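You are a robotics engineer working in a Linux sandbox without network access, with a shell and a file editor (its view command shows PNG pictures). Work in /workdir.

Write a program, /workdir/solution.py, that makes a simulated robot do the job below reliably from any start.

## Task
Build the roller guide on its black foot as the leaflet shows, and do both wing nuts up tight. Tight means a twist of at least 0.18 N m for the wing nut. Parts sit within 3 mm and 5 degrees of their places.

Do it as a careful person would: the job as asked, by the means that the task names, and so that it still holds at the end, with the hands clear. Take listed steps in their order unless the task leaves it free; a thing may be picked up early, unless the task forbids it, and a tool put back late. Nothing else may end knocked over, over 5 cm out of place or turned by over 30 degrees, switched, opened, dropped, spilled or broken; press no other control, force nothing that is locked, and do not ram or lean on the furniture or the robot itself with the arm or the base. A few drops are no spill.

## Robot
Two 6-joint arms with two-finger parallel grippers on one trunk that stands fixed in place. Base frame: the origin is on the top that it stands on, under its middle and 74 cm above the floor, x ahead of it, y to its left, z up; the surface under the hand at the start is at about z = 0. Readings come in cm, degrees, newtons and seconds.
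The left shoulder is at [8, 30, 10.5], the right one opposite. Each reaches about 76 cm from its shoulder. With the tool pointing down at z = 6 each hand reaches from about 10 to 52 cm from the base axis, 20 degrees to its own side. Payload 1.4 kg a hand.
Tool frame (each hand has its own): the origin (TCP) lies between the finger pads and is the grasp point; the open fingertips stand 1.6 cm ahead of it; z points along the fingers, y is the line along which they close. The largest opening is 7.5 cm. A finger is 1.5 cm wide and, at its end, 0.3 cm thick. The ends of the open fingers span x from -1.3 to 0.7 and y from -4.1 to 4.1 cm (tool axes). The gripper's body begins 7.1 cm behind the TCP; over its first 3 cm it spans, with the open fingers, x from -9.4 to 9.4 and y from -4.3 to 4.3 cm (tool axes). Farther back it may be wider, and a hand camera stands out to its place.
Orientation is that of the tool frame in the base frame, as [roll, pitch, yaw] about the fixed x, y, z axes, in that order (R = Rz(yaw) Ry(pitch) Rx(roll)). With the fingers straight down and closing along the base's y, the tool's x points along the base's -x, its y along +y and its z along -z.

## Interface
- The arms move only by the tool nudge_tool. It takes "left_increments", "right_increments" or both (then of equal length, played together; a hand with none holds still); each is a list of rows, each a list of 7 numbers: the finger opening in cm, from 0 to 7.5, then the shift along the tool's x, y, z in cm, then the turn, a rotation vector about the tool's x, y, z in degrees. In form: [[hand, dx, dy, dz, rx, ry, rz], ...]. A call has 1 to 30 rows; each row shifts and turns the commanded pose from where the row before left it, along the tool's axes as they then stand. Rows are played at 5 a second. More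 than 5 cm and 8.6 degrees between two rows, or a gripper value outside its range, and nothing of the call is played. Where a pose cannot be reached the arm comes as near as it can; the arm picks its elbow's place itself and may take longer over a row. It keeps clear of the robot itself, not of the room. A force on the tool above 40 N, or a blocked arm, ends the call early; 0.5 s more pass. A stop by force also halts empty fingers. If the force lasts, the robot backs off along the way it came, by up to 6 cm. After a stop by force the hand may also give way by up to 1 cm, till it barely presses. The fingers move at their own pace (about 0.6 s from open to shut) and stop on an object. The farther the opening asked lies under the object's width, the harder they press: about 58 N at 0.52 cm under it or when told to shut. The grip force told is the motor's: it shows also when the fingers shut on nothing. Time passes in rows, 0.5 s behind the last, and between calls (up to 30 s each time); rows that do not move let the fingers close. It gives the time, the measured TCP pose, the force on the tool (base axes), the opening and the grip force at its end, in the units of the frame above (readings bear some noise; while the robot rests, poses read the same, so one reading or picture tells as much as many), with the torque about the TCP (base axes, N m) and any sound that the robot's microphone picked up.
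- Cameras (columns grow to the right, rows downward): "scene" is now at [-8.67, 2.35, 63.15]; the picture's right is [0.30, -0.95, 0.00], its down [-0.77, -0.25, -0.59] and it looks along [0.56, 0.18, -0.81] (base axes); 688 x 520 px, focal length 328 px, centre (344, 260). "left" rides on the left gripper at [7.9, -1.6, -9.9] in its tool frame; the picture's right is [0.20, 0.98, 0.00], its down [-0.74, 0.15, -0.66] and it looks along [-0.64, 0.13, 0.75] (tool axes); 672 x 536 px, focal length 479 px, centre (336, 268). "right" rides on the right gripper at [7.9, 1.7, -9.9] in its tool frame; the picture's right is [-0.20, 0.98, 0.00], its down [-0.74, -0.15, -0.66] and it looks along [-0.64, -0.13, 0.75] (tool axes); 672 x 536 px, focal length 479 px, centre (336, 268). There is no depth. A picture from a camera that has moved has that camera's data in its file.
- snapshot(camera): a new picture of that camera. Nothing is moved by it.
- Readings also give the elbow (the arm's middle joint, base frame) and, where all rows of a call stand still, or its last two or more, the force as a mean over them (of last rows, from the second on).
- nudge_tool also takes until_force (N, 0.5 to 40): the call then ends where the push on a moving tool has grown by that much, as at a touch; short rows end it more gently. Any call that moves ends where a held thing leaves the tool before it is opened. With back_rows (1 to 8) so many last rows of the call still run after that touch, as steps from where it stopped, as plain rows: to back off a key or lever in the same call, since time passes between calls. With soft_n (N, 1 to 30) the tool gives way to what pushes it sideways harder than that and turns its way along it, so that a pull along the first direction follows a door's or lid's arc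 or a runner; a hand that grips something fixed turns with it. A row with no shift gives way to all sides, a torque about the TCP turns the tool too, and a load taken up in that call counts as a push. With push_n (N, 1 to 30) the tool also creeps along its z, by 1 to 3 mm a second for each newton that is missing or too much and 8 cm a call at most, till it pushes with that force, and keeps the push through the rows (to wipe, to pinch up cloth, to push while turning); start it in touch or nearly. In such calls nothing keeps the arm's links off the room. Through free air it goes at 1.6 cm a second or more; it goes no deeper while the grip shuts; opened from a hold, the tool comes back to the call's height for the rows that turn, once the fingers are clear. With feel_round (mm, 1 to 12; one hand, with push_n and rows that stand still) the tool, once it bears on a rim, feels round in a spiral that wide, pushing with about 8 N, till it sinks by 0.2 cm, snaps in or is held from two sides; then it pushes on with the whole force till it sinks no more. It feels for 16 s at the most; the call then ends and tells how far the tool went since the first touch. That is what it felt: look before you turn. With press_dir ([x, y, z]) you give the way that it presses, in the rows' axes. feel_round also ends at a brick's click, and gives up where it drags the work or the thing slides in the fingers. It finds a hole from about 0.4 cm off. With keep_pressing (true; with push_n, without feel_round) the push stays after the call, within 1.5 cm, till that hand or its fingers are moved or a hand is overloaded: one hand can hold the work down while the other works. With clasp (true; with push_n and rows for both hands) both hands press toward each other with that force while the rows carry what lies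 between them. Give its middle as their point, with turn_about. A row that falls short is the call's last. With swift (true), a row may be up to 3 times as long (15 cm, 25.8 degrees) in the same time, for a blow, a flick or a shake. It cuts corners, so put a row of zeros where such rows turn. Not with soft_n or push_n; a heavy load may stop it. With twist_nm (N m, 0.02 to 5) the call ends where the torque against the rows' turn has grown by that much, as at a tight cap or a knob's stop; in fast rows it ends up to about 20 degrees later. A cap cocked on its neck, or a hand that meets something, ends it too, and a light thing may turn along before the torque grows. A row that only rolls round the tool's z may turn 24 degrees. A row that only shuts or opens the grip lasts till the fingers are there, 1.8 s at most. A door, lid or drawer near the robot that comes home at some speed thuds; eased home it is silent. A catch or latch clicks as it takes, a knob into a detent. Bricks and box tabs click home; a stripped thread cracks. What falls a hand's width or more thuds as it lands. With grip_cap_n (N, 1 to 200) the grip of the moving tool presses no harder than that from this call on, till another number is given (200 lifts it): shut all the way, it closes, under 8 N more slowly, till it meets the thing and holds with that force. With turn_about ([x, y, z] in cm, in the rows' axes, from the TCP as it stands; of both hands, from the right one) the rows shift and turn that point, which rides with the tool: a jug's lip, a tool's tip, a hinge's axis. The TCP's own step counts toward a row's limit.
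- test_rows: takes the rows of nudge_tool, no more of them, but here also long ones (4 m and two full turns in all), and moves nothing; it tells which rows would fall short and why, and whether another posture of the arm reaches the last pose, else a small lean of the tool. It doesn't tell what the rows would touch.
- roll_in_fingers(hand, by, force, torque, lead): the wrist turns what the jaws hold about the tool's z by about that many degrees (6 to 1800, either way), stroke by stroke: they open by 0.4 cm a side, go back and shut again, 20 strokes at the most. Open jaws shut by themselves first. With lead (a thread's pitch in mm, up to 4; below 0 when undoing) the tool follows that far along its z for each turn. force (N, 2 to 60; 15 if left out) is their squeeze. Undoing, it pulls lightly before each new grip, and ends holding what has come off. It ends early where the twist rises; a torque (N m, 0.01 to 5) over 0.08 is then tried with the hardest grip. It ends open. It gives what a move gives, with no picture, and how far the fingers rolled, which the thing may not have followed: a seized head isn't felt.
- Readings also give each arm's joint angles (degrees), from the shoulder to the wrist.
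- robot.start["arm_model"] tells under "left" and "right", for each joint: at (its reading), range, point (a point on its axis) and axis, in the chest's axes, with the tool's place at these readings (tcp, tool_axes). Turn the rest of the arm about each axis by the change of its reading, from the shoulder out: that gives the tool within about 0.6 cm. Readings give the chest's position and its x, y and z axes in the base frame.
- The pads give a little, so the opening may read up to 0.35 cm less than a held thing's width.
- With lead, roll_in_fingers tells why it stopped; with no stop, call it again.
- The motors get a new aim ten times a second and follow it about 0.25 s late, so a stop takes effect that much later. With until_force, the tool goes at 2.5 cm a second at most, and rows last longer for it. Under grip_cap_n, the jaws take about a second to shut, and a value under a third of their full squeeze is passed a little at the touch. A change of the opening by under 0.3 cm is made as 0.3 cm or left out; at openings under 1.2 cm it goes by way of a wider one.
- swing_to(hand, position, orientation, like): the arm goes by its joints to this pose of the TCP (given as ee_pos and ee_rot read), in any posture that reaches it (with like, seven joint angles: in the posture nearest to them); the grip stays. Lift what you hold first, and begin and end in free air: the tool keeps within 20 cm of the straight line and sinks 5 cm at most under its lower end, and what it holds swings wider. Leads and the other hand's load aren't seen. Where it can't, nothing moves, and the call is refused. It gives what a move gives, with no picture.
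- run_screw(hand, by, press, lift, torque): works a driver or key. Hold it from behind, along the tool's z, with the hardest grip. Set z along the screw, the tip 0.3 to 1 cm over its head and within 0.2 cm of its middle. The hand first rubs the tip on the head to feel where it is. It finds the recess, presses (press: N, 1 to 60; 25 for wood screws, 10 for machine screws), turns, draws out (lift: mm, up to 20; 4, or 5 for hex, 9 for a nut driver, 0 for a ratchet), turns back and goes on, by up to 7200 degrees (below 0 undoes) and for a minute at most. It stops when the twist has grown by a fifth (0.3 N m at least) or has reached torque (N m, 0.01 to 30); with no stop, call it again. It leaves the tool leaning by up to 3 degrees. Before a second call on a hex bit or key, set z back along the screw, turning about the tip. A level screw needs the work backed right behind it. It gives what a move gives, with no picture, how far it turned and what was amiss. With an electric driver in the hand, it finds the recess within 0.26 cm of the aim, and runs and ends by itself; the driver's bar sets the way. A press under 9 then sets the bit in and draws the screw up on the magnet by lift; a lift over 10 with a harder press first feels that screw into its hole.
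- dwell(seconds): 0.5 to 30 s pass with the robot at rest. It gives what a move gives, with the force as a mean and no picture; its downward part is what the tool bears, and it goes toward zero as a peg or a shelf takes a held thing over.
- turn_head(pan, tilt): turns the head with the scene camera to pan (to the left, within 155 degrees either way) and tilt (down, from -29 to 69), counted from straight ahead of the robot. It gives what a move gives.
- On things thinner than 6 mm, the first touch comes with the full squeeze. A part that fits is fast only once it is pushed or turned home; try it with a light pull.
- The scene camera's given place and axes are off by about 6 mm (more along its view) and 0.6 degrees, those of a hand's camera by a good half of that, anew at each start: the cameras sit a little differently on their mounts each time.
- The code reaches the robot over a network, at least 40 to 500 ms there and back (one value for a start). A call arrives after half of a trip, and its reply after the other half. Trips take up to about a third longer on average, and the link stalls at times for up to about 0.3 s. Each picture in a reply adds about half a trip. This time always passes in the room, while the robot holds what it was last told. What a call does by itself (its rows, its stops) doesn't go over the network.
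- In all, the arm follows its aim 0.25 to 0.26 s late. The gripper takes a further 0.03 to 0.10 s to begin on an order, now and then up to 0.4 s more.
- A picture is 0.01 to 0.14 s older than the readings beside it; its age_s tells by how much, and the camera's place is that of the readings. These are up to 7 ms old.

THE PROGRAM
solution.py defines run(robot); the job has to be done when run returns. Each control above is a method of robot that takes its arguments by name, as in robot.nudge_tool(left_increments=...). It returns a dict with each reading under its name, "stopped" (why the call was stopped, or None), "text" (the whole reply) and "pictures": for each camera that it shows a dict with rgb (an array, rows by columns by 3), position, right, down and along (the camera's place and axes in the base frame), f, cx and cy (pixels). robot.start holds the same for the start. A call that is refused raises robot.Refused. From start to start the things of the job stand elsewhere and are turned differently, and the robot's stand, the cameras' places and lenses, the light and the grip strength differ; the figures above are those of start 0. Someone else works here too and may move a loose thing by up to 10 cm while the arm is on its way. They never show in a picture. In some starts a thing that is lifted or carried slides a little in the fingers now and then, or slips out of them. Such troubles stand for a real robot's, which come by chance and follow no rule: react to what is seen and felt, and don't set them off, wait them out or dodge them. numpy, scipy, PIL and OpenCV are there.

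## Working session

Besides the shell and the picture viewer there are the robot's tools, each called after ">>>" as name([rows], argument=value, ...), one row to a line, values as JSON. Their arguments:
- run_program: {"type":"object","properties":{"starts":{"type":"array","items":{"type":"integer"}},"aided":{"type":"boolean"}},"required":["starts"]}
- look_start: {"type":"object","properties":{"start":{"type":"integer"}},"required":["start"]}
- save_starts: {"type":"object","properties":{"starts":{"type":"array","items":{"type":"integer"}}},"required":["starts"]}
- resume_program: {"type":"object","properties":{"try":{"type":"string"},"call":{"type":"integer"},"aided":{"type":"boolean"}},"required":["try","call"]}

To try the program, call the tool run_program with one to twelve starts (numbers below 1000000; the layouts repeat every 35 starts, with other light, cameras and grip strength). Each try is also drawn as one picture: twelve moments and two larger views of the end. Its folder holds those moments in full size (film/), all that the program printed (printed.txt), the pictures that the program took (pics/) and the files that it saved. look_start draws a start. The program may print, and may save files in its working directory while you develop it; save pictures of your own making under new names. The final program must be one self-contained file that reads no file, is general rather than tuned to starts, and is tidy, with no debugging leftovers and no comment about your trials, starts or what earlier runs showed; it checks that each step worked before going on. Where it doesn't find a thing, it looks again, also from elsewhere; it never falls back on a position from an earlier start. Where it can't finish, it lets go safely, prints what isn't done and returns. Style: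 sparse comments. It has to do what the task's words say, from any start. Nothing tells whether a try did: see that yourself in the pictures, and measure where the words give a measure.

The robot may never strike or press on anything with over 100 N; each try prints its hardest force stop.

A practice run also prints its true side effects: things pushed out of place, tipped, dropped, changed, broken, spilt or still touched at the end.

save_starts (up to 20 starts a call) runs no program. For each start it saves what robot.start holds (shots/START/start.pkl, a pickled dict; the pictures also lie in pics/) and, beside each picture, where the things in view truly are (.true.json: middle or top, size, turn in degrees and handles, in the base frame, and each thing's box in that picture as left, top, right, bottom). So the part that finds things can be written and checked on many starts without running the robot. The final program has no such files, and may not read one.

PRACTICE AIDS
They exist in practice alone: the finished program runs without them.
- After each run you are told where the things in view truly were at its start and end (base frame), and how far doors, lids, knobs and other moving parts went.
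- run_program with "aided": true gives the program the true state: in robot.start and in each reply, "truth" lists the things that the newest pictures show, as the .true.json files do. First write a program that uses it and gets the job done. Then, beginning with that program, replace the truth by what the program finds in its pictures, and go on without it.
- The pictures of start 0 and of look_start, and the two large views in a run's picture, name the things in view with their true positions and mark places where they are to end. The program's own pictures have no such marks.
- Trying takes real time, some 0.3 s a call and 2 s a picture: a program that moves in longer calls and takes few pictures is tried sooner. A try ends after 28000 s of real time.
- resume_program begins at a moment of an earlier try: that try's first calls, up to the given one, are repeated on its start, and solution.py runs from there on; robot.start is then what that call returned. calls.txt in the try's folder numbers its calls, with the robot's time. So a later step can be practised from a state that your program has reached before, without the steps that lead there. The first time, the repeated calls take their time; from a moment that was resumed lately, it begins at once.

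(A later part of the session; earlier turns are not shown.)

>>> run_program(starts=[0,3,10,15,21,28,32,33,4,17,9,2], aided=true)

```text
start 0: the program ran to its end; ended at 508 s after 269 calls; force stops 0; side effects: rg washer2 is still touched; picture: runs/022_start0/film.png
truly, at the start (base frame, cm): guide foot middle [40.3, 23.3, 3.4], turned -135.0 degrees; steel axle middle [75.5, 34.0, 3.1], turned -140.0 degrees; guide roller middle [31.9, -16.1, 1.3], turned 147.0 degrees; steel axle middle [72.0, 31.2, 3.1], turned -140.0 degrees; thrust washer middle [53.9, 38.8, 1.9], turned -131.0 degrees; bronze bush middle [31.3, 27.6, 1.4], turned -86.0 degrees; guide roller middle [23.0, -7.2, 1.3], turned -165.0 degrees; steel axle middle [68.6, 28.3, 3.1], turned -140.0 degrees; thrust washer middle [50.6, 35.0, 1.9], turned -131.0 degrees; bronze bush middle [63.6, 33.3, 0.7], turned -131.0 degrees; guide roller middle [32.1, -1.3, 1.3], turned -90.0 degrees; top rail middle [23.5, 34.5, 0.6], turned 4.0 degrees; spacer middle [46.3, 14.6, 1.6], turned -37.0 degrees; spacer middle [51.2, 20.8, 1.6], turned -23.0 degrees; wing nut middle [13.5, 1.6, 0.9], turned -50.0 degrees; wing nut middle [46.2, 1.8, 0.9], turned 166.0 degrees
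truly, at the end (base frame, cm): guide foot middle [40.3, 23.3, 3.4], turned -135.0 degrees; steel axle middle [37.7, 20.8, 3.1], turned -180.0 degrees; guide roller middle [31.9, -16.1, 1.3], turned 147.0 degrees; steel axle middle [42.8, 25.9, 3.1], turned -133.0 degrees; thrust washer middle [40.2, 23.1, 12.1], turned -120.0 degrees; guide roller middle [23.0, -7.2, 1.3], turned -165.0 degrees; steel axle middle [40.3, 23.3, 3.1], turned -150.0 degrees; thrust washer middle [42.9, 25.9, 1.8], turned -60.0 degrees; bronze bush middle [63.6, 33.3, 0.7], turned -131.0 degrees; guide roller middle [32.1, -1.3, 1.3], turned -90.0 degrees; spacer middle [46.3, 14.6, 1.6], turned -37.0 degrees; spacer middle [51.2, 20.8, 1.6], turned -23.0 degrees; wing nut middle [13.5, 1.6, 0.9], turned -50.0 degrees; wing nut middle [46.2, 1.8, 0.9], turned 166.0 degrees; bush board middle [56.1, 36.8, 1.0], turned -131.0 degrees; spacer board middle [27.9, 6.0, 0.9], turned -135.0 degrees
Gave up: no room to set the washer down
Gave up: no room to set the washer down
Not done: fit a washer, fit a washer, fit a bush, fit a bush, fit a bush, fit a roller, fit a roller, fit a roller, fit a spacer, fit a spacer, fit a rail, fit a nut, fit a nut
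269  507 cpu 43.71

start 3: the program ran to its end; ended at 727 s after 443 calls; force stops 0; side effects: rg nut2 is still touched; picture: runs/022_start3/film.png
truly, at the start (base frame, cm): guide foot middle [15.4, 9.0, 3.4], turned -117.0 degrees; steel axle middle [41.1, 37.5, 3.1], turned -101.0 degrees; thrust washer middle [19.6, 48.1, 1.9], turned -109.0 degrees; guide roller middle [21.2, -14.9, 1.3], turned -56.0 degrees; steel axle middle [40.2, 33.1, 3.1], turned -101.0 degrees; bronze bush middle [45.8, 20.5, 1.4], turned 126.0 degrees; guide roller middle [26.8, 12.1, 1.3], turned 44.0 degrees; steel axle middle [39.3, 28.7, 3.1], turned -101.0 degrees; bronze bush middle [18.7, 27.1, 1.4], turned -170.0 degrees; guide roller middle [33.7, 13.8, 1.3], turned -65.0 degrees; top rail middle [38.9, -7.3, 0.6], turned -99.0 degrees; spacer middle [26.5, -19.9, 1.6], turned -77.0 degrees; spacer middle [41.8, -19.7, 1.6], turned -77.0 degrees; wing nut middle [40.7, 11.7, 0.9], turned -94.0 degrees; wing nut middle [15.1, -8.6, 0.9], turned 22.0 degrees; axle stand middle [40.2, 33.1, 1.1], turned -101.0 degrees
truly, at the end (base frame, cm): guide foot middle [16.4, 9.1, 3.4], turned -106.0 degrees; bronze bush middle [16.4, 9.1, 3.3], turned 120.0 degrees; guide roller middle [16.4, 9.1, 3.2], turned -87.0 degrees; steel axle middle [16.4, 9.1, 3.1], turned -150.0 degrees; guide roller middle [17.3, 12.5, 3.2], turned -29.0 degrees; steel axle middle [15.4, 5.6, 3.1], turned 149.0 degrees; bronze bush middle [15.4, 5.6, 3.3], turned 59.0 degrees; guide roller middle [15.4, 5.6, 3.2], turned -111.0 degrees; top rail middle [16.4, 9.1, 5.4], turned -105.0 degrees; spacer middle [14.6, 3.0, 3.2], turned -76.0 degrees; spacer middle [18.1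, 15.1, 3.2], turned 44.0 degrees; wing nut middle [40.7, 11.7, 0.9], turned -94.0 degrees; wing nut middle [15.1, -8.8, 12.2], turned 22.0 degrees; spacer board middle [30.5, -6.0, 0.9], turned -90.0 degrees
solution.py:2131: RuntimeWarning: invalid value encountered in arccos
  return ['none'] if not t else [t.arm.name, 'cost %.1f tilt %.0f' % (t.cost, np.arccos(-t.grasp[2, 2]) / DEG), 'goal', t.goal[:3, 3]]
Gave up: no room to set the nut down
Gave up: no room to set the nut down
Not done: fit a nut, fit a nut
443  727 cpu 69.64

start 10: the program ran to its end; ended at 1010 s after 572 calls; force stops 0; side effects: none; picture: runs/022_start10/film.png
truly, at the start (base frame, cm): guide foot middle [19.6, 10.4, 3.4], turned -146.0 degrees; steel axle middle [53.7, 14.0, 3.1], turned -146.0 degrees; thrust washer middle [43.6, 27.4, 1.9], turned -132.0 degrees; bronze bush middle [26.2, 35.0, 1.4], turned -123.0 degrees; guide roller middle [43.0, -1.2, 1.3], turned -74.0 degrees; thrust washer middle [40.3, 23.7, 1.9], turned -132.0 degrees; bronze bush middle [28.3, -1.1, 1.4], turned 146.0 degrees; guide roller middle [33.9, 6.1, 1.3], turned -87.0 degrees; thrust washer middle [36.9, 20.0, 1.9], turned -132.0 degrees; bronze bush middle [50.7, 29.0, 1.4], turned 28.0 degrees; guide roller middle [11.6, -9.3, 1.3], turned 47.0 degrees; top rail middle [23.2, -32.7, 0.6], turned 166.0 degrees; spacer middle [26.4, -20.2, 1.6], turned -29.0 degrees; spacer middle [37.0, -13.7, 1.6], turned -142.0 degrees; wing nut middle [22.7, 0.9, 0.9], turned -95.0 degrees; wing nut middle [-9.0, -11.9, 0.9], turned 58.0 degrees
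truly, at the end (base frame, cm): guide foot middle [19.5, 10.6, 3.4], turned -145.0 degrees; steel axle middle [19.5, 10.6, 3.1], turned -162.0 degrees; guide roller middle [22.4, 12.7, 3.2], turned -20.0 degrees; steel axle middle [22.4, 12.7, 3.1], turned 110.0 degrees; guide roller middle [19.5, 10.6, 3.2], turned -19.0 degrees; top rail middle [19.5, 10.6, 5.4], turned -145.0 degrees; spacer middle [14.4, 7.0, 3.2], turned -55.0 degrees; wing nut middle [24.6, 14.3, 6.8], turned 2.0 degrees; wing nut middle [-9.0, -11.9, 0.9], turned 58.0 degrees
solution.py:2131: RuntimeWarning: invalid value encountered in arccos
  return ['none'] if not t else [t.arm.name, 'cost %.1f tilt %.0f' % (t.cost, np.arccos(-t.grasp[2, 2]) / DEG), 'goal', t.goal[:3, 3]]
Gave up: the right arm was stopped: right hand out of reach, approached as far as the arm can
Not done: fit a nut, make sure that a nut is tight
572 1010 cpu 77.49

start 15: the program ran to its end; ended at 412 s after 278 calls; force stops 0; side effects: rg washer1 is still touched; picture: runs/022_start15/film.png
truly, at the start (base frame, cm): guide foot middle [35.4, 27.8, 3.4], turned -163.0 degrees; steel axle middle [45.3, 52.2, 3.1], turned -98.0 degrees; thrust washer middle [26.9, 52.5, 1.9], turned -96.0 degrees; bronze bush middle [45.8, 37.2, 1.4], turned -87.0 degrees; guide roller middle [36.8, -27.1, 1.3], turned -21.0 degrees; steel axle middle [44.6, 47.8, 3.1], turned -98.0 degrees; thrust washer middle [26.4, 47.5, 1.9], turned -96.0 degrees; bronze bush middle [17.9, 33.9, 1.4], turned -20.0 degrees; guide roller middle [20.4, 14.5, 1.3], turned 121.0 degrees; steel axle middle [44.0, 43.3, 3.1], turned -98.0 degrees; thrust washer middle [25.9, 42.5, 1.9], turned -96.0 degrees; bronze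 bush middle [47.8, 57.8, 1.4], turned 158.0 degrees; guide roller middle [26.2, -5.0, 1.3], turned 125.0 degrees; top rail middle [23.8, 5.5, 0.6], turned -7.0 degrees; spacer middle [42.8, 16.1, 1.6], turned 60.0 degrees; spacer middle [39.2, -2.9, 2.4], turned -140.0 degrees
truly, at the end (base frame, cm): guide foot middle [35.4, 27.8, 3.4], turned -163.0 degrees; steel axle middle [31.9, 26.7, 3.1], turned -118.0 degrees; thrust washer middle [31.5, 26.6, 12.3], turned -133.0 degrees; guide roller middle [36.8, -27.1, 1.3], turned -21.0 degrees; steel axle middle [35.4, 27.8, 3.1], turned -163.0 degrees; thrust washer middle [35.4, 27.8, 1.8], turned -117.0 degrees; guide roller middle [20.4, 14.5, 1.3], turned 121.0 degrees; steel axle middle [38.8, 28.8, 3.1], turned -103.0 degrees; thrust washer middle [38.8, 28.8, 1.8], turned -103.0 degrees; guide roller middle [26.2, -5.0, 1.3], turned 125.0 degrees; top rail middle [23.8, 5.5, 0.6], turned -7.0 degrees; spacer middle [42.8, 16.1, 1.6], turned 60.0 degrees; spacer middle [39.2, -2.9, 2.4], turned -140.0 degrees; wing nut middle [12.3, -2.1, 0.9], turned 36.0 degrees; wing nut middle [48.2, 15.0, 0.9], turned -134.0 degrees; bush board middle [29.4, 47.2, 1.0], turned -96.0 degrees
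solution.py:2131: RuntimeWarning: invalid value encountered in arccos
  return ['none'] if not t else [t.arm.name, 'cost %.1f tilt %.0f' % (t.cost, np.arccos(-t.grasp[2, 2]) / DEG), 'goal', t.goal[:3, 3]]
Gave up: no room to set the washer down
Gave up: no room to set the washer down
Not done: fit a washer, fit a bush, fit a bush, fit a bush, fit a roller, fit a roller, fit a roller, fit a spacer, fit a spacer, fit a rail, fit a nut, fit a nut
278  412 cpu 38.07

start 21: the program ran to its end; ended at 449 s after 235 calls; force stops 0; side effects: rg bush2 is still touched; picture: runs/022_start21/film.png
truly, at the start (base frame, cm): guide foot middle [18.9, 22.6, 3.4], turned 92.0 degrees; steel axle middle [44.7, 34.2, 3.1], turned -86.0 degrees; thrust washer middle [30.5, 34.2, 1.9], turned -97.0 degrees; guide roller middle [28.5, -24.2, 1.3], turned 147.0 degrees; steel axle middle [45.1, 29.7, 3.1], turned -86.0 degrees; thrust washer middle [29.9, 29.2, 1.9], turned -97.0 degrees; bronze bush middle [41.1, 29.6, 0.7], turned 82.0 degrees; guide roller middle [28.6, -15.6, 1.3], turned 123.0 degrees; steel axle middle [45.4, 25.2, 3.1], turned -86.0 degrees; thrust washer middle [29.3, 24.2, 1.9], turned -97.0 degrees; bronze bush middle [35.1, 29.2, 2.2], turned -110.0 degrees; guide roller middle [30.3, -2.2, 1.3], turned 144.0 degrees; top rail middle [41.6, 8.6, 0.6], turned 121.0 degrees; spacer middle [25.1, 1.9, 1.6], turned -58.0 degrees; spacer middle [45.5, -12.5, 1.6], turned 95.0 degrees; wing nut middle [43.8, -5.0, 0.9], turned 98.0 degrees
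truly, at the end (base frame, cm): guide foot middle [18.9, 22.6, 3.4], turned 92.0 degrees; guide roller middle [28.5, -24.2, 1.3], turned 147.0 degrees; bronze bush middle [14.7, 5.2, 3.0], turned 18.0 degrees; guide roller middle [28.6, -15.6, 1.3], turned 123.0 degrees; guide roller middle [30.3, -2.2, 1.3], turned 144.0 degrees; spacer middle [25.1, 1.9, 1.6], turned -58.0 degrees; spacer middle [45.5, -12.5, 1.6], turned 95.0 degrees; wing nut middle [43.8, -5.0, 0.9], turned 98.0 degrees; wing nut middle [52.4, -18.8, 0.9], turned 28.0 degrees; spacer board middle [35.5, -16.0, 0.9], turned -90.0 degrees
Gave up: the left arm was stopped: left hand out of reach, approached as far as the arm can
Gave up: the left arm was stopped: left hand out of reach, approached as far as the arm can
Not done: fit a bush, fit a roller, fit a roller, fit a roller, fit a spacer, fit a spacer, fit a rail, fit a nut, fit a nut
235  449 cpu 109.39

start 28: the program ran to its end; ended at 1590 s after 797 calls; force stops 0; side effects: none; picture: runs/022_start28/film.png
truly, at the start (base frame, cm): guide foot middle [49.7, 14.1, 3.4], turned -53.0 degrees; steel axle middle [70.7, 26.8, 3.1], turned -137.0 degrees; thrust washer middle [58.8, 41.0, 1.9], turned -152.0 degrees; bronze bush middle [39.9, 11.3, 1.4], turned -151.0 degrees; guide roller middle [41.3, 27.3, 1.3], turned 34.0 degrees; steel axle middle [67.4, 23.7, 3.1], turned -137.0 degrees; thrust washer middle [54.4, 38.7, 1.9], turned -152.0 degrees; bronze bush middle [65.9, 31.9, 1.4], turned 146.0 degrees; guide roller middle [20.3, 2.0, 1.3], turned 54.0 degrees; steel axle middle [64.1, 20.6, 3.1], turned -137.0 degrees; thrust washer middle [49.9, 36.3, 1.9], turned -152.0 degrees; bronze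 bush middle [36.0, 45.6, 1.4], turned -26.0 degrees; guide roller middle [45.9, 5.5, 1.3], turned -147.0 degrees; top rail middle [37.9, -19.0, 0.6], turned 2.0 degrees; spacer middle [26.8, 18.2, 1.6], turned -45.0 degrees; spacer middle [15.8, -21.9, 1.6], turned -154.0 degrees
truly, at the end (base frame, cm): guide foot middle [42.9, 19.0, 3.4], turned -91.0 degrees; guide roller middle [42.9, 19.1, 3.2], turned -68.0 degrees; guide roller middle [42.8, 15.5, 3.2], turned 37.0 degrees; guide roller middle [43.0, 22.6, 3.2], turned 166.0 degrees; top rail middle [43.0, 19.1, 5.4], turned 89.0 degrees; spacer middle [42.8, 12.7, 3.2], turned -74.0 degrees; wing nut middle [42.8, 12.7, 6.8], turned -103.0 degrees; chuck stand middle [-52.2, -61.0, 3.9], turned -135.0 degrees
solution.py:2131: RuntimeWarning: invalid value encountered in arccos
  return ['none'] if not t else [t.arm.name, 'cost %.1f tilt %.0f' % (t.cost, np.arccos(-t.grasp[2, 2]) / DEG), 'goal', t.goal[:3, 3]]
The guide is built and both nuts are tight.
797 1590 cpu 89.91

start 32: the program ran to its end; ended at 624 s after 287 calls; force stops 0; side effects: none; picture: runs/022_start32/film.png
truly, at the start (base frame, cm): guide foot middle [36.9, 30.7, 3.4], turned -33.0 degrees; thrust washer middle [61.4, 38.9, 1.9], turned -136.0 degrees; bronze bush middle [61.3, 16.5, 1.4], turned 128.0 degrees; guide roller middle [52.3, 19.8, 1.3], turned 116.0 degrees; thrust washer middle [57.8, 35.4, 1.9], turned -136.0 degrees; bronze bush middle [74.4, 34.4, 1.4], turned 30.0 degrees; guide roller middle [28.5, -23.2, 1.3], turned 49.0 degrees; thrust washer middle [54.3, 31.9, 1.9], turned -136.0 degrees; bronze bush middle [48.7, 23.0, 1.4], turned 17.0 degrees; guide roller middle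 [25.4, 9.7, 1.3], turned 166.0 degrees; top rail middle [49.1, 7.7, 0.6], turned -129.0 degrees; spacer middle [21.9, 18.6, 1.6], turned -161.0 degrees; spacer middle [16.9, -3.1, 1.6], turned -152.0 degrees; wing nut middle [12.3, -11.0, 0.9], turned 63.0 degrees; wing nut middle [34.3, -3.2, 0.9], turned 166.0 degrees; bush board middle [59.9, 33.2, 1.0], turned -136.0 degrees
truly, at the end (base frame, cm): guide foot middle [36.9, 30.7, 3.4], turned -33.0 degrees; guide roller middle [28.5, -23.2, 1.3], turned 49.0 degrees; guide roller middle [25.4, 9.7, 1.3], turned 166.0 degrees; top rail middle [49.1, 7.7, 0.6], turned -129.0 degrees; spacer middle [21.9, 18.6, 1.6], turned -161.0 degrees; spacer middle [16.9, -3.1, 1.6], turned -152.0 degrees; wing nut middle [12.3, -11.0, 0.9], turned 63.0 degrees; wing nut middle [34.3, -3.2, 0.9], turned 166.0 degrees; collet chuck middle [-47.2, -61.0, 7.1], turned -135.0 degrees; collet chuck middle [-49.8, -53.5, 7.1], turned -135.0 degrees; collet chuck middle [-52.1, -66.0, 7.1], turned -135.0 degrees; chuck stand middle [-52.2, -61.0, 3.9], turned -135.0 degrees
Gave up: no bush was seen
Not done: fit a bush, fit a roller, fit a roller, fit a roller, fit a spacer, fit a spacer, fit a rail, fit a nut, fit a nut
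287  606 cpu 110.02

start 33: the program ran to its end; ended at 391 s after 234 calls; force stops 0; side effects: rg bush3 is still touched; picture: runs/022_start33/film.png
truly, at the start (base frame, cm): guide foot middle [37.8, 20.3, 3.4], turned -42.0 degrees; steel axle middle [70.1, 34.3, 3.1], turned -104.0 degrees; thrust washer middle [53.3, 39.3, 1.9], turned -133.0 degrees; bronze bush middle [26.8, 38.9, 1.4], turned 57.0 degrees; guide roller middle [15.0, -8.8, 1.3], turned 51.0 degrees; steel axle middle [69.0, 29.9, 3.1], turned -104.0 degrees; thrust washer middle [49.9, 35.6, 1.9], turned -133.0 degrees; bronze bush middle [49.1, 27.2, 2.2], turned -158.0 degrees; guide roller middle [3.2, 12.5, 1.3], turned -74.0 degrees; steel axle middle [67.9, 25.5, 3.1], turned -104.0 degrees; thrust washer middle [46.5, 32.0, 1.9], turned -133.0 degrees; guide roller middle [24.5, -18.2, 1.3], turned -48.0 degrees; top rail middle [36.6, -16.4, 0.6], turned 139.0 degrees; spacer middle [16.2, -1.9, 1.6], turned -93.0 degrees; spacer middle [14.6, 8.8, 1.6], turned -54.0 degrees; wing nut middle [32.3, 14.0, 0.9], turned -95.0 degrees
truly, at the end (base frame, cm): guide foot middle [37.8, 20.3, 3.4], turned -42.0 degrees; steel axle middle [35.1, 22.7, 3.1], turned -147.0 degrees; thrust washer middle [35.1, 22.7, 1.8], turned 153.0 degrees; bronze bush middle [40.4, 17.9, 3.3], turned -16.0 degrees; guide roller middle [15.0, -8.8, 1.3], turned 51.0 degrees; steel axle middle [37.8, 20.3, 3.1], turned -115.0 degrees; thrust washer middle [37.8, 20.3, 1.8], turned -177.0 degrees; bronze bush middle [37.8, 20.3, 3.3], turned 156.0 degrees; guide roller middle [3.2, 12.5, 1.3], turned -74.0 degrees; steel axle middle [40.4, 17.9, 3.1], turned -117.0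 degrees; thrust washer middle [40.4, 17.9, 1.8], turned -141.0 degrees; bronze bush middle [35.4, 20.5, 13.5], turned -120.0 degrees; guide roller middle [24.5, -18.2, 1.3], turned -48.0 degrees; top rail middle [36.6, -16.4, 0.6], turned 139.0 degrees; spacer middle [16.2, -1.9, 1.6], turned -93.0 degrees; spacer middle [14.6, 8.8, 1.6], turned -54.0 degrees
Gave up: no room to set the bush down
Gave up: no room to set the bush down
Not done: fit a bush, fit a roller, fit a roller, fit a roller, fit a spacer, fit a spacer, fit a rail, fit a nut, fit a nut
234  391 cpu 62.47

start 4: the program ran to its end; ended at 644 s after 417 calls; force stops 0; side effects: none; picture: runs/022_start4/film.png
truly, at the start (base frame, cm): guide foot middle [29.5, 25.0, 3.4], turned -171.0 degrees; steel axle middle [42.7, 44.4, 3.1], turned -64.0 degrees; thrust washer middle [23.7, 44.7, 1.9], turned -84.0 degrees; bronze bush middle [33.5, 14.1, 1.4], turned 171.0 degrees; guide roller middle [25.6, 12.9, 1.3], turned -20.0 degrees; steel axle middle [44.7, 40.3, 3.1], turned -64.0 degrees; thrust washer middle [24.2, 39.8, 1.9], turned -84.0 degrees; bronze bush middle [32.7, 44.4, 2.2], turned -3.0 degrees; guide roller middle [51.2, -25.1, 1.3], turned 162.0 degrees; steel axle middle [46.7, 36.3, 3.1], turned -64.0 degrees; thrust washer middle [24.7, 34.8, 1.9], turned -84.0 degrees; bronze bush middle [39.7, 16.9, 1.4], turned 82.0 degrees; guide roller middle [28.8, -2.5, 1.3], turned -77.0 degrees; top rail middle [46.1, 11.4, 0.6], turned -90.0 degrees; spacer middle [36.0, 8.5, 1.6], turned -92.0 degrees; spacer middle [35.1, 3.6, 1.6], turned 17.0 degrees
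truly, at the end (base frame, cm): guide foot middle [29.5, 25.0, 3.4], turned -171.0 degrees; top rail middle [28.7, 29.8, 1.5], turned 9.0 degrees; wing nut middle [25.3, -29.2, 0.9], turned -145.0 degrees; wing nut middle [41.6, -26.7, 0.9], turned 112.0 degrees
solution.py:2131: RuntimeWarning: invalid value encountered in arccos
  return ['none'] if not t else [t.arm.name, 'cost %.1f tilt %.0f' % (t.cost, np.arccos(-t.grasp[2, 2]) / DEG), 'goal', t.goal[:3, 3]]
Gave up: no rail was seen
Not done: fit a rail, fit a nut, fit a nut
417  644 cpu 83.28

start 17: the program ran to its end; ended at 1150 s after 653 calls; force stops 0; side effects: none; picture: runs/022_start17/film.png
truly, at the start (base frame, cm): guide foot middle [12.6, 10.0, 3.4], turned -81.0 degrees; thrust washer middle [21.5, 52.6, 1.9], turned -119.0 degrees; bronze bush middle [54.1, 55.0, 1.4], turned -106.0 degrees; guide roller middle [44.4, 11.3, 1.3], turned -77.0 degrees; thrust washer middle [19.1, 48.2, 1.9], turned -119.0 degrees; bronze bush middle [34.1, 19.9, 1.4], turned -108.0 degrees; guide roller middle [28.0, 13.1, 1.3], turned -18.0 degrees; steel axle middle [43.5, 45.8, 3.1], turned -111.0 degrees; bronze bush middle [25.4, 25.5, 1.4], turned -85.0 degrees; guide roller middle [21.6, -22.2, 1.3], turned 21.0 degrees; top rail middle [55.3, -15.6, 0.6], turned -173.0 degrees; spacer middle [27.9, 20.2, 1.6], turned -125.0 degrees; spacer middle [29.2, 28.4, 1.6], turned 34.0 degrees; wing nut middle [44.5, 20.2, 0.9], turned 106.0 degrees; wing nut middle [39.2, 17.4, 0.9], turned 35.0 degrees; axle stand middle [45.1, 50.0, 1.1], turned -111.0 degrees
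truly, at the end (base frame, cm): guide foot middle [14.7, 9.9, 3.4], turned -81.0 degrees; steel axle middle [14.1, 13.5, 3.1], turned 174.0 degrees; guide roller middle [14.7, 9.9, 3.2], turned -130.0 degrees; steel axle middle [14.7, 9.9, 3.1], turned 144.0 degrees; guide roller middle [15.2, 6.4, 3.2], turned -70.0 degrees; guide roller middle [14.1, 13.5, 3.2], turned -13.0 degrees; top rail middle [14.7, 9.9, 5.4], turned -82.0 degrees; spacer middle [13.7, 16.2, 3.2], turned -162.0 degrees; wing nut middle [13.7, 16.2, 6.8], turned -143.0 degrees; wing nut middle [15.6, 3.7, 6.8], turned 2.0 degrees; bush board middle [21.8, 46.8, 1.0], turned -119.0 degrees
solution.py:2131: RuntimeWarning: invalid value encountered in arccos
  return ['none'] if not t else [t.arm.name, 'cost %.1f tilt %.0f' % (t.cost, np.arccos(-t.grasp[2, 2]) / DEG), 'goal', t.goal[:3, 3]]
Gave up: the left arm was stopped: left hand out of reach, approached as far as the arm can
Not done: make sure that a nut is tight, make sure that a nut is tight
653 1150 cpu 70.38

start 9: the program ran to its end; ended at 1331 s after 719 calls; force stops 0; side effects: none; picture: runs/022_start9/film.png
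truly, at the start (base frame, cm): guide foot middle [27.7, 2.5, 3.4], turned 144.0 degrees; steel axle middle [41.6, 38.9, 3.1], turned -86.0 degrees; thrust washer middle [25.9, 36.0, 1.9], turned -90.0 degrees; bronze bush middle [42.1, 17.9, 1.4], turned 68.0 degrees; guide roller middle [12.3, 10.1, 1.3], turned -177.0 degrees; steel axle middle [41.9, 34.4, 3.1], turned -86.0 degrees; thrust washer middle [25.9, 31.0, 1.9], turned -90.0 degrees; bronze bush middle [42.4, 9.2, 1.4], turned -174.0 degrees; guide roller middle [38.4, -29.2, 1.3], turned -146.0 degrees; steel axle middle [42.3, 29.9, 3.1], turned -86.0 degrees; thrust washer middle [25.8, 26.0, 1.9], turned -90.0 degrees; bronze bush middle [32.2, 19.2, 1.4], turned 103.0 degrees; guide roller middle [29.4, -14.8, 1.3], turned 137.0 degrees; top rail middle [35.0, -42.6, 0.6], turned -161.0 degrees; spacer middle [42.1, -14.9, 1.6], turned 78.0 degrees; spacer middle [46.5, 2.2, 1.6], turned -126.0 degrees
truly, at the end (base frame, cm): guide foot middle [27.0, 2.4, 3.4], turned 134.0 degrees; steel axle middle [24.5, 5.0, 3.1], turned -143.0 degrees; bronze bush middle [27.0, 2.4, 3.3], turned 53.0 degrees; guide roller middle [29.5, -0.1, 3.2], turned -161.0 degrees; steel axle middle [29.5, -0.2, 3.1], turned -141.0 degrees; bronze bush middle [24.4, 5.0, 3.3], turned 159.0 degrees; guide roller middle [24.5, 5.0, 3.2], turned 167.0 degrees; steel axle middle [27.0, 2.4, 3.1], turned 178.0 degrees; bronze bush middle [29.5, -0.1, 3.3], turned 99.0 degrees; guide roller middle [27.0, 2.4, 3.2], turned 138.0 degrees; top rail middle [27.0, 2.4, 5.4], turned -46.0 degrees; wing nut middle [31.4, -2.1, 6.8], turned 47.0 degrees; wing nut middle [22.6, 6.9, 6.8], turned -16.0 degrees
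solution.py:2131: RuntimeWarning: invalid value encountered in arccos
  return ['none'] if not t else [t.arm.name, 'cost %.1f tilt %.0f' % (t.cost, np.arccos(-t.grasp[2, 2]) / DEG), 'goal', t.goal[:3, 3]]
The guide is built and both nuts are tight.
719 1331 cpu 75.02

start 2: the program ran to its end; ended at 1369 s after 810 calls; force stops 0; side effects: none; picture: runs/022_start2/film.png
truly, at the start (base frame, cm): guide foot middle [38.6, 12.3, 3.4], turned 84.0 degrees; steel axle middle [48.6, 37.2, 3.1], turned -104.0 degrees; bronze bush middle [49.0, 11.5, 1.4], turned -98.0 degrees; guide roller middle [46.8, -36.0, 1.3], turned -10.0 degrees; steel axle middle [47.5, 32.8, 3.1], turned -104.0 degrees; thrust washer middle [29.0, 38.4, 1.9], turned -119.0 degrees; bronze bush middle [20.1, 21.4, 1.4], turned 117.0 degrees; guide roller middle [29.4, -14.2, 1.3], turned 95.0 degrees; steel axle middle [46.5, 28.5, 3.1], turned -104.0 degrees; thrust washer middle [26.5, 34.1, 1.9], turned -119.0 degrees; bronze bush middle [21.7, 1.0, 1.4], turned 59.0 degrees; guide roller middle [13.3, -15.0, 1.3], turned -101.0 degrees; top rail middle [34.7, -23.2, 0.6], turned -166.0 degrees; spacer middle [27.6, -1.4, 1.6], turned 27.0 degrees; spacer middle [24.8, 9.3, 1.6], turned 15.0 degrees; wing nut middle [32.0, -32.7, 0.9], turned 0.0 degrees
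truly, at the end (base frame, cm): guide foot middle [38.3, 12.7, 3.4], turned 79.0 degrees; steel axle middle [39.0, 16.2, 3.1], turned 151.0 degrees; guide roller middle [39.0, 16.2, 3.2], turned 70.0 degrees; steel axle middle [38.3, 12.7, 3.1], turned -130.0 degrees; guide roller middle [38.3, 12.7, 3.2], turned 23.0 degrees; guide roller middle [37.6, 9.2, 3.2], turned -126.0 degrees; top rail middle [38.4, 12.7, 5.4], turned -101.0 degrees; spacer middle [39.5, 18.9, 3.2], turned 31.0 degrees; spacer middle [37.2, 6.5, 3.2], turned -10.0 degrees; wing nut middle [39.5, 18.9, 6.8], turned -157.0 degrees; wing nut middle [37.1, 6.5, 6.8], turned -8.0 degrees
solution.py:2131: RuntimeWarning: invalid value encountered in arccos
  return ['none'] if not t else [t.arm.name, 'cost %.1f tilt %.0f' % (t.cost, np.arccos(-t.grasp[2, 2]) / DEG), 'goal', t.goal[:3, 3]]
The guide is built and both nuts are tight.
810 1369 cpu 83.79
```

```bash
cd /workdir; ls; ls runs | tail -15; wc -l dev/src/*.py
```

```text
__pycache__
dev
pics
runs
shots
solution.py
start0
v
v.png
021_start15
021_start2
021_start9
022_start0
022_start10
022_start15
022_start17
022_start2
022_start21
022_start28
022_start3
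022_start32
022_start33
022_start4
022_start9
   121 dev/src/a_base.py
   156 dev/src/b_shapes.py
   315 dev/src/c_belief.py
   103 dev/src/d_arm.py
   121 dev/src/e_motion.py
    77 dev/src/f_view.py
    99 dev/src/g_space.py
   206 dev/src/h_spot.py
   142 dev/src/i_plan.py
   275 dev/src/j_bench.py
   511 dev/src/k_job.py
  2126 total
```

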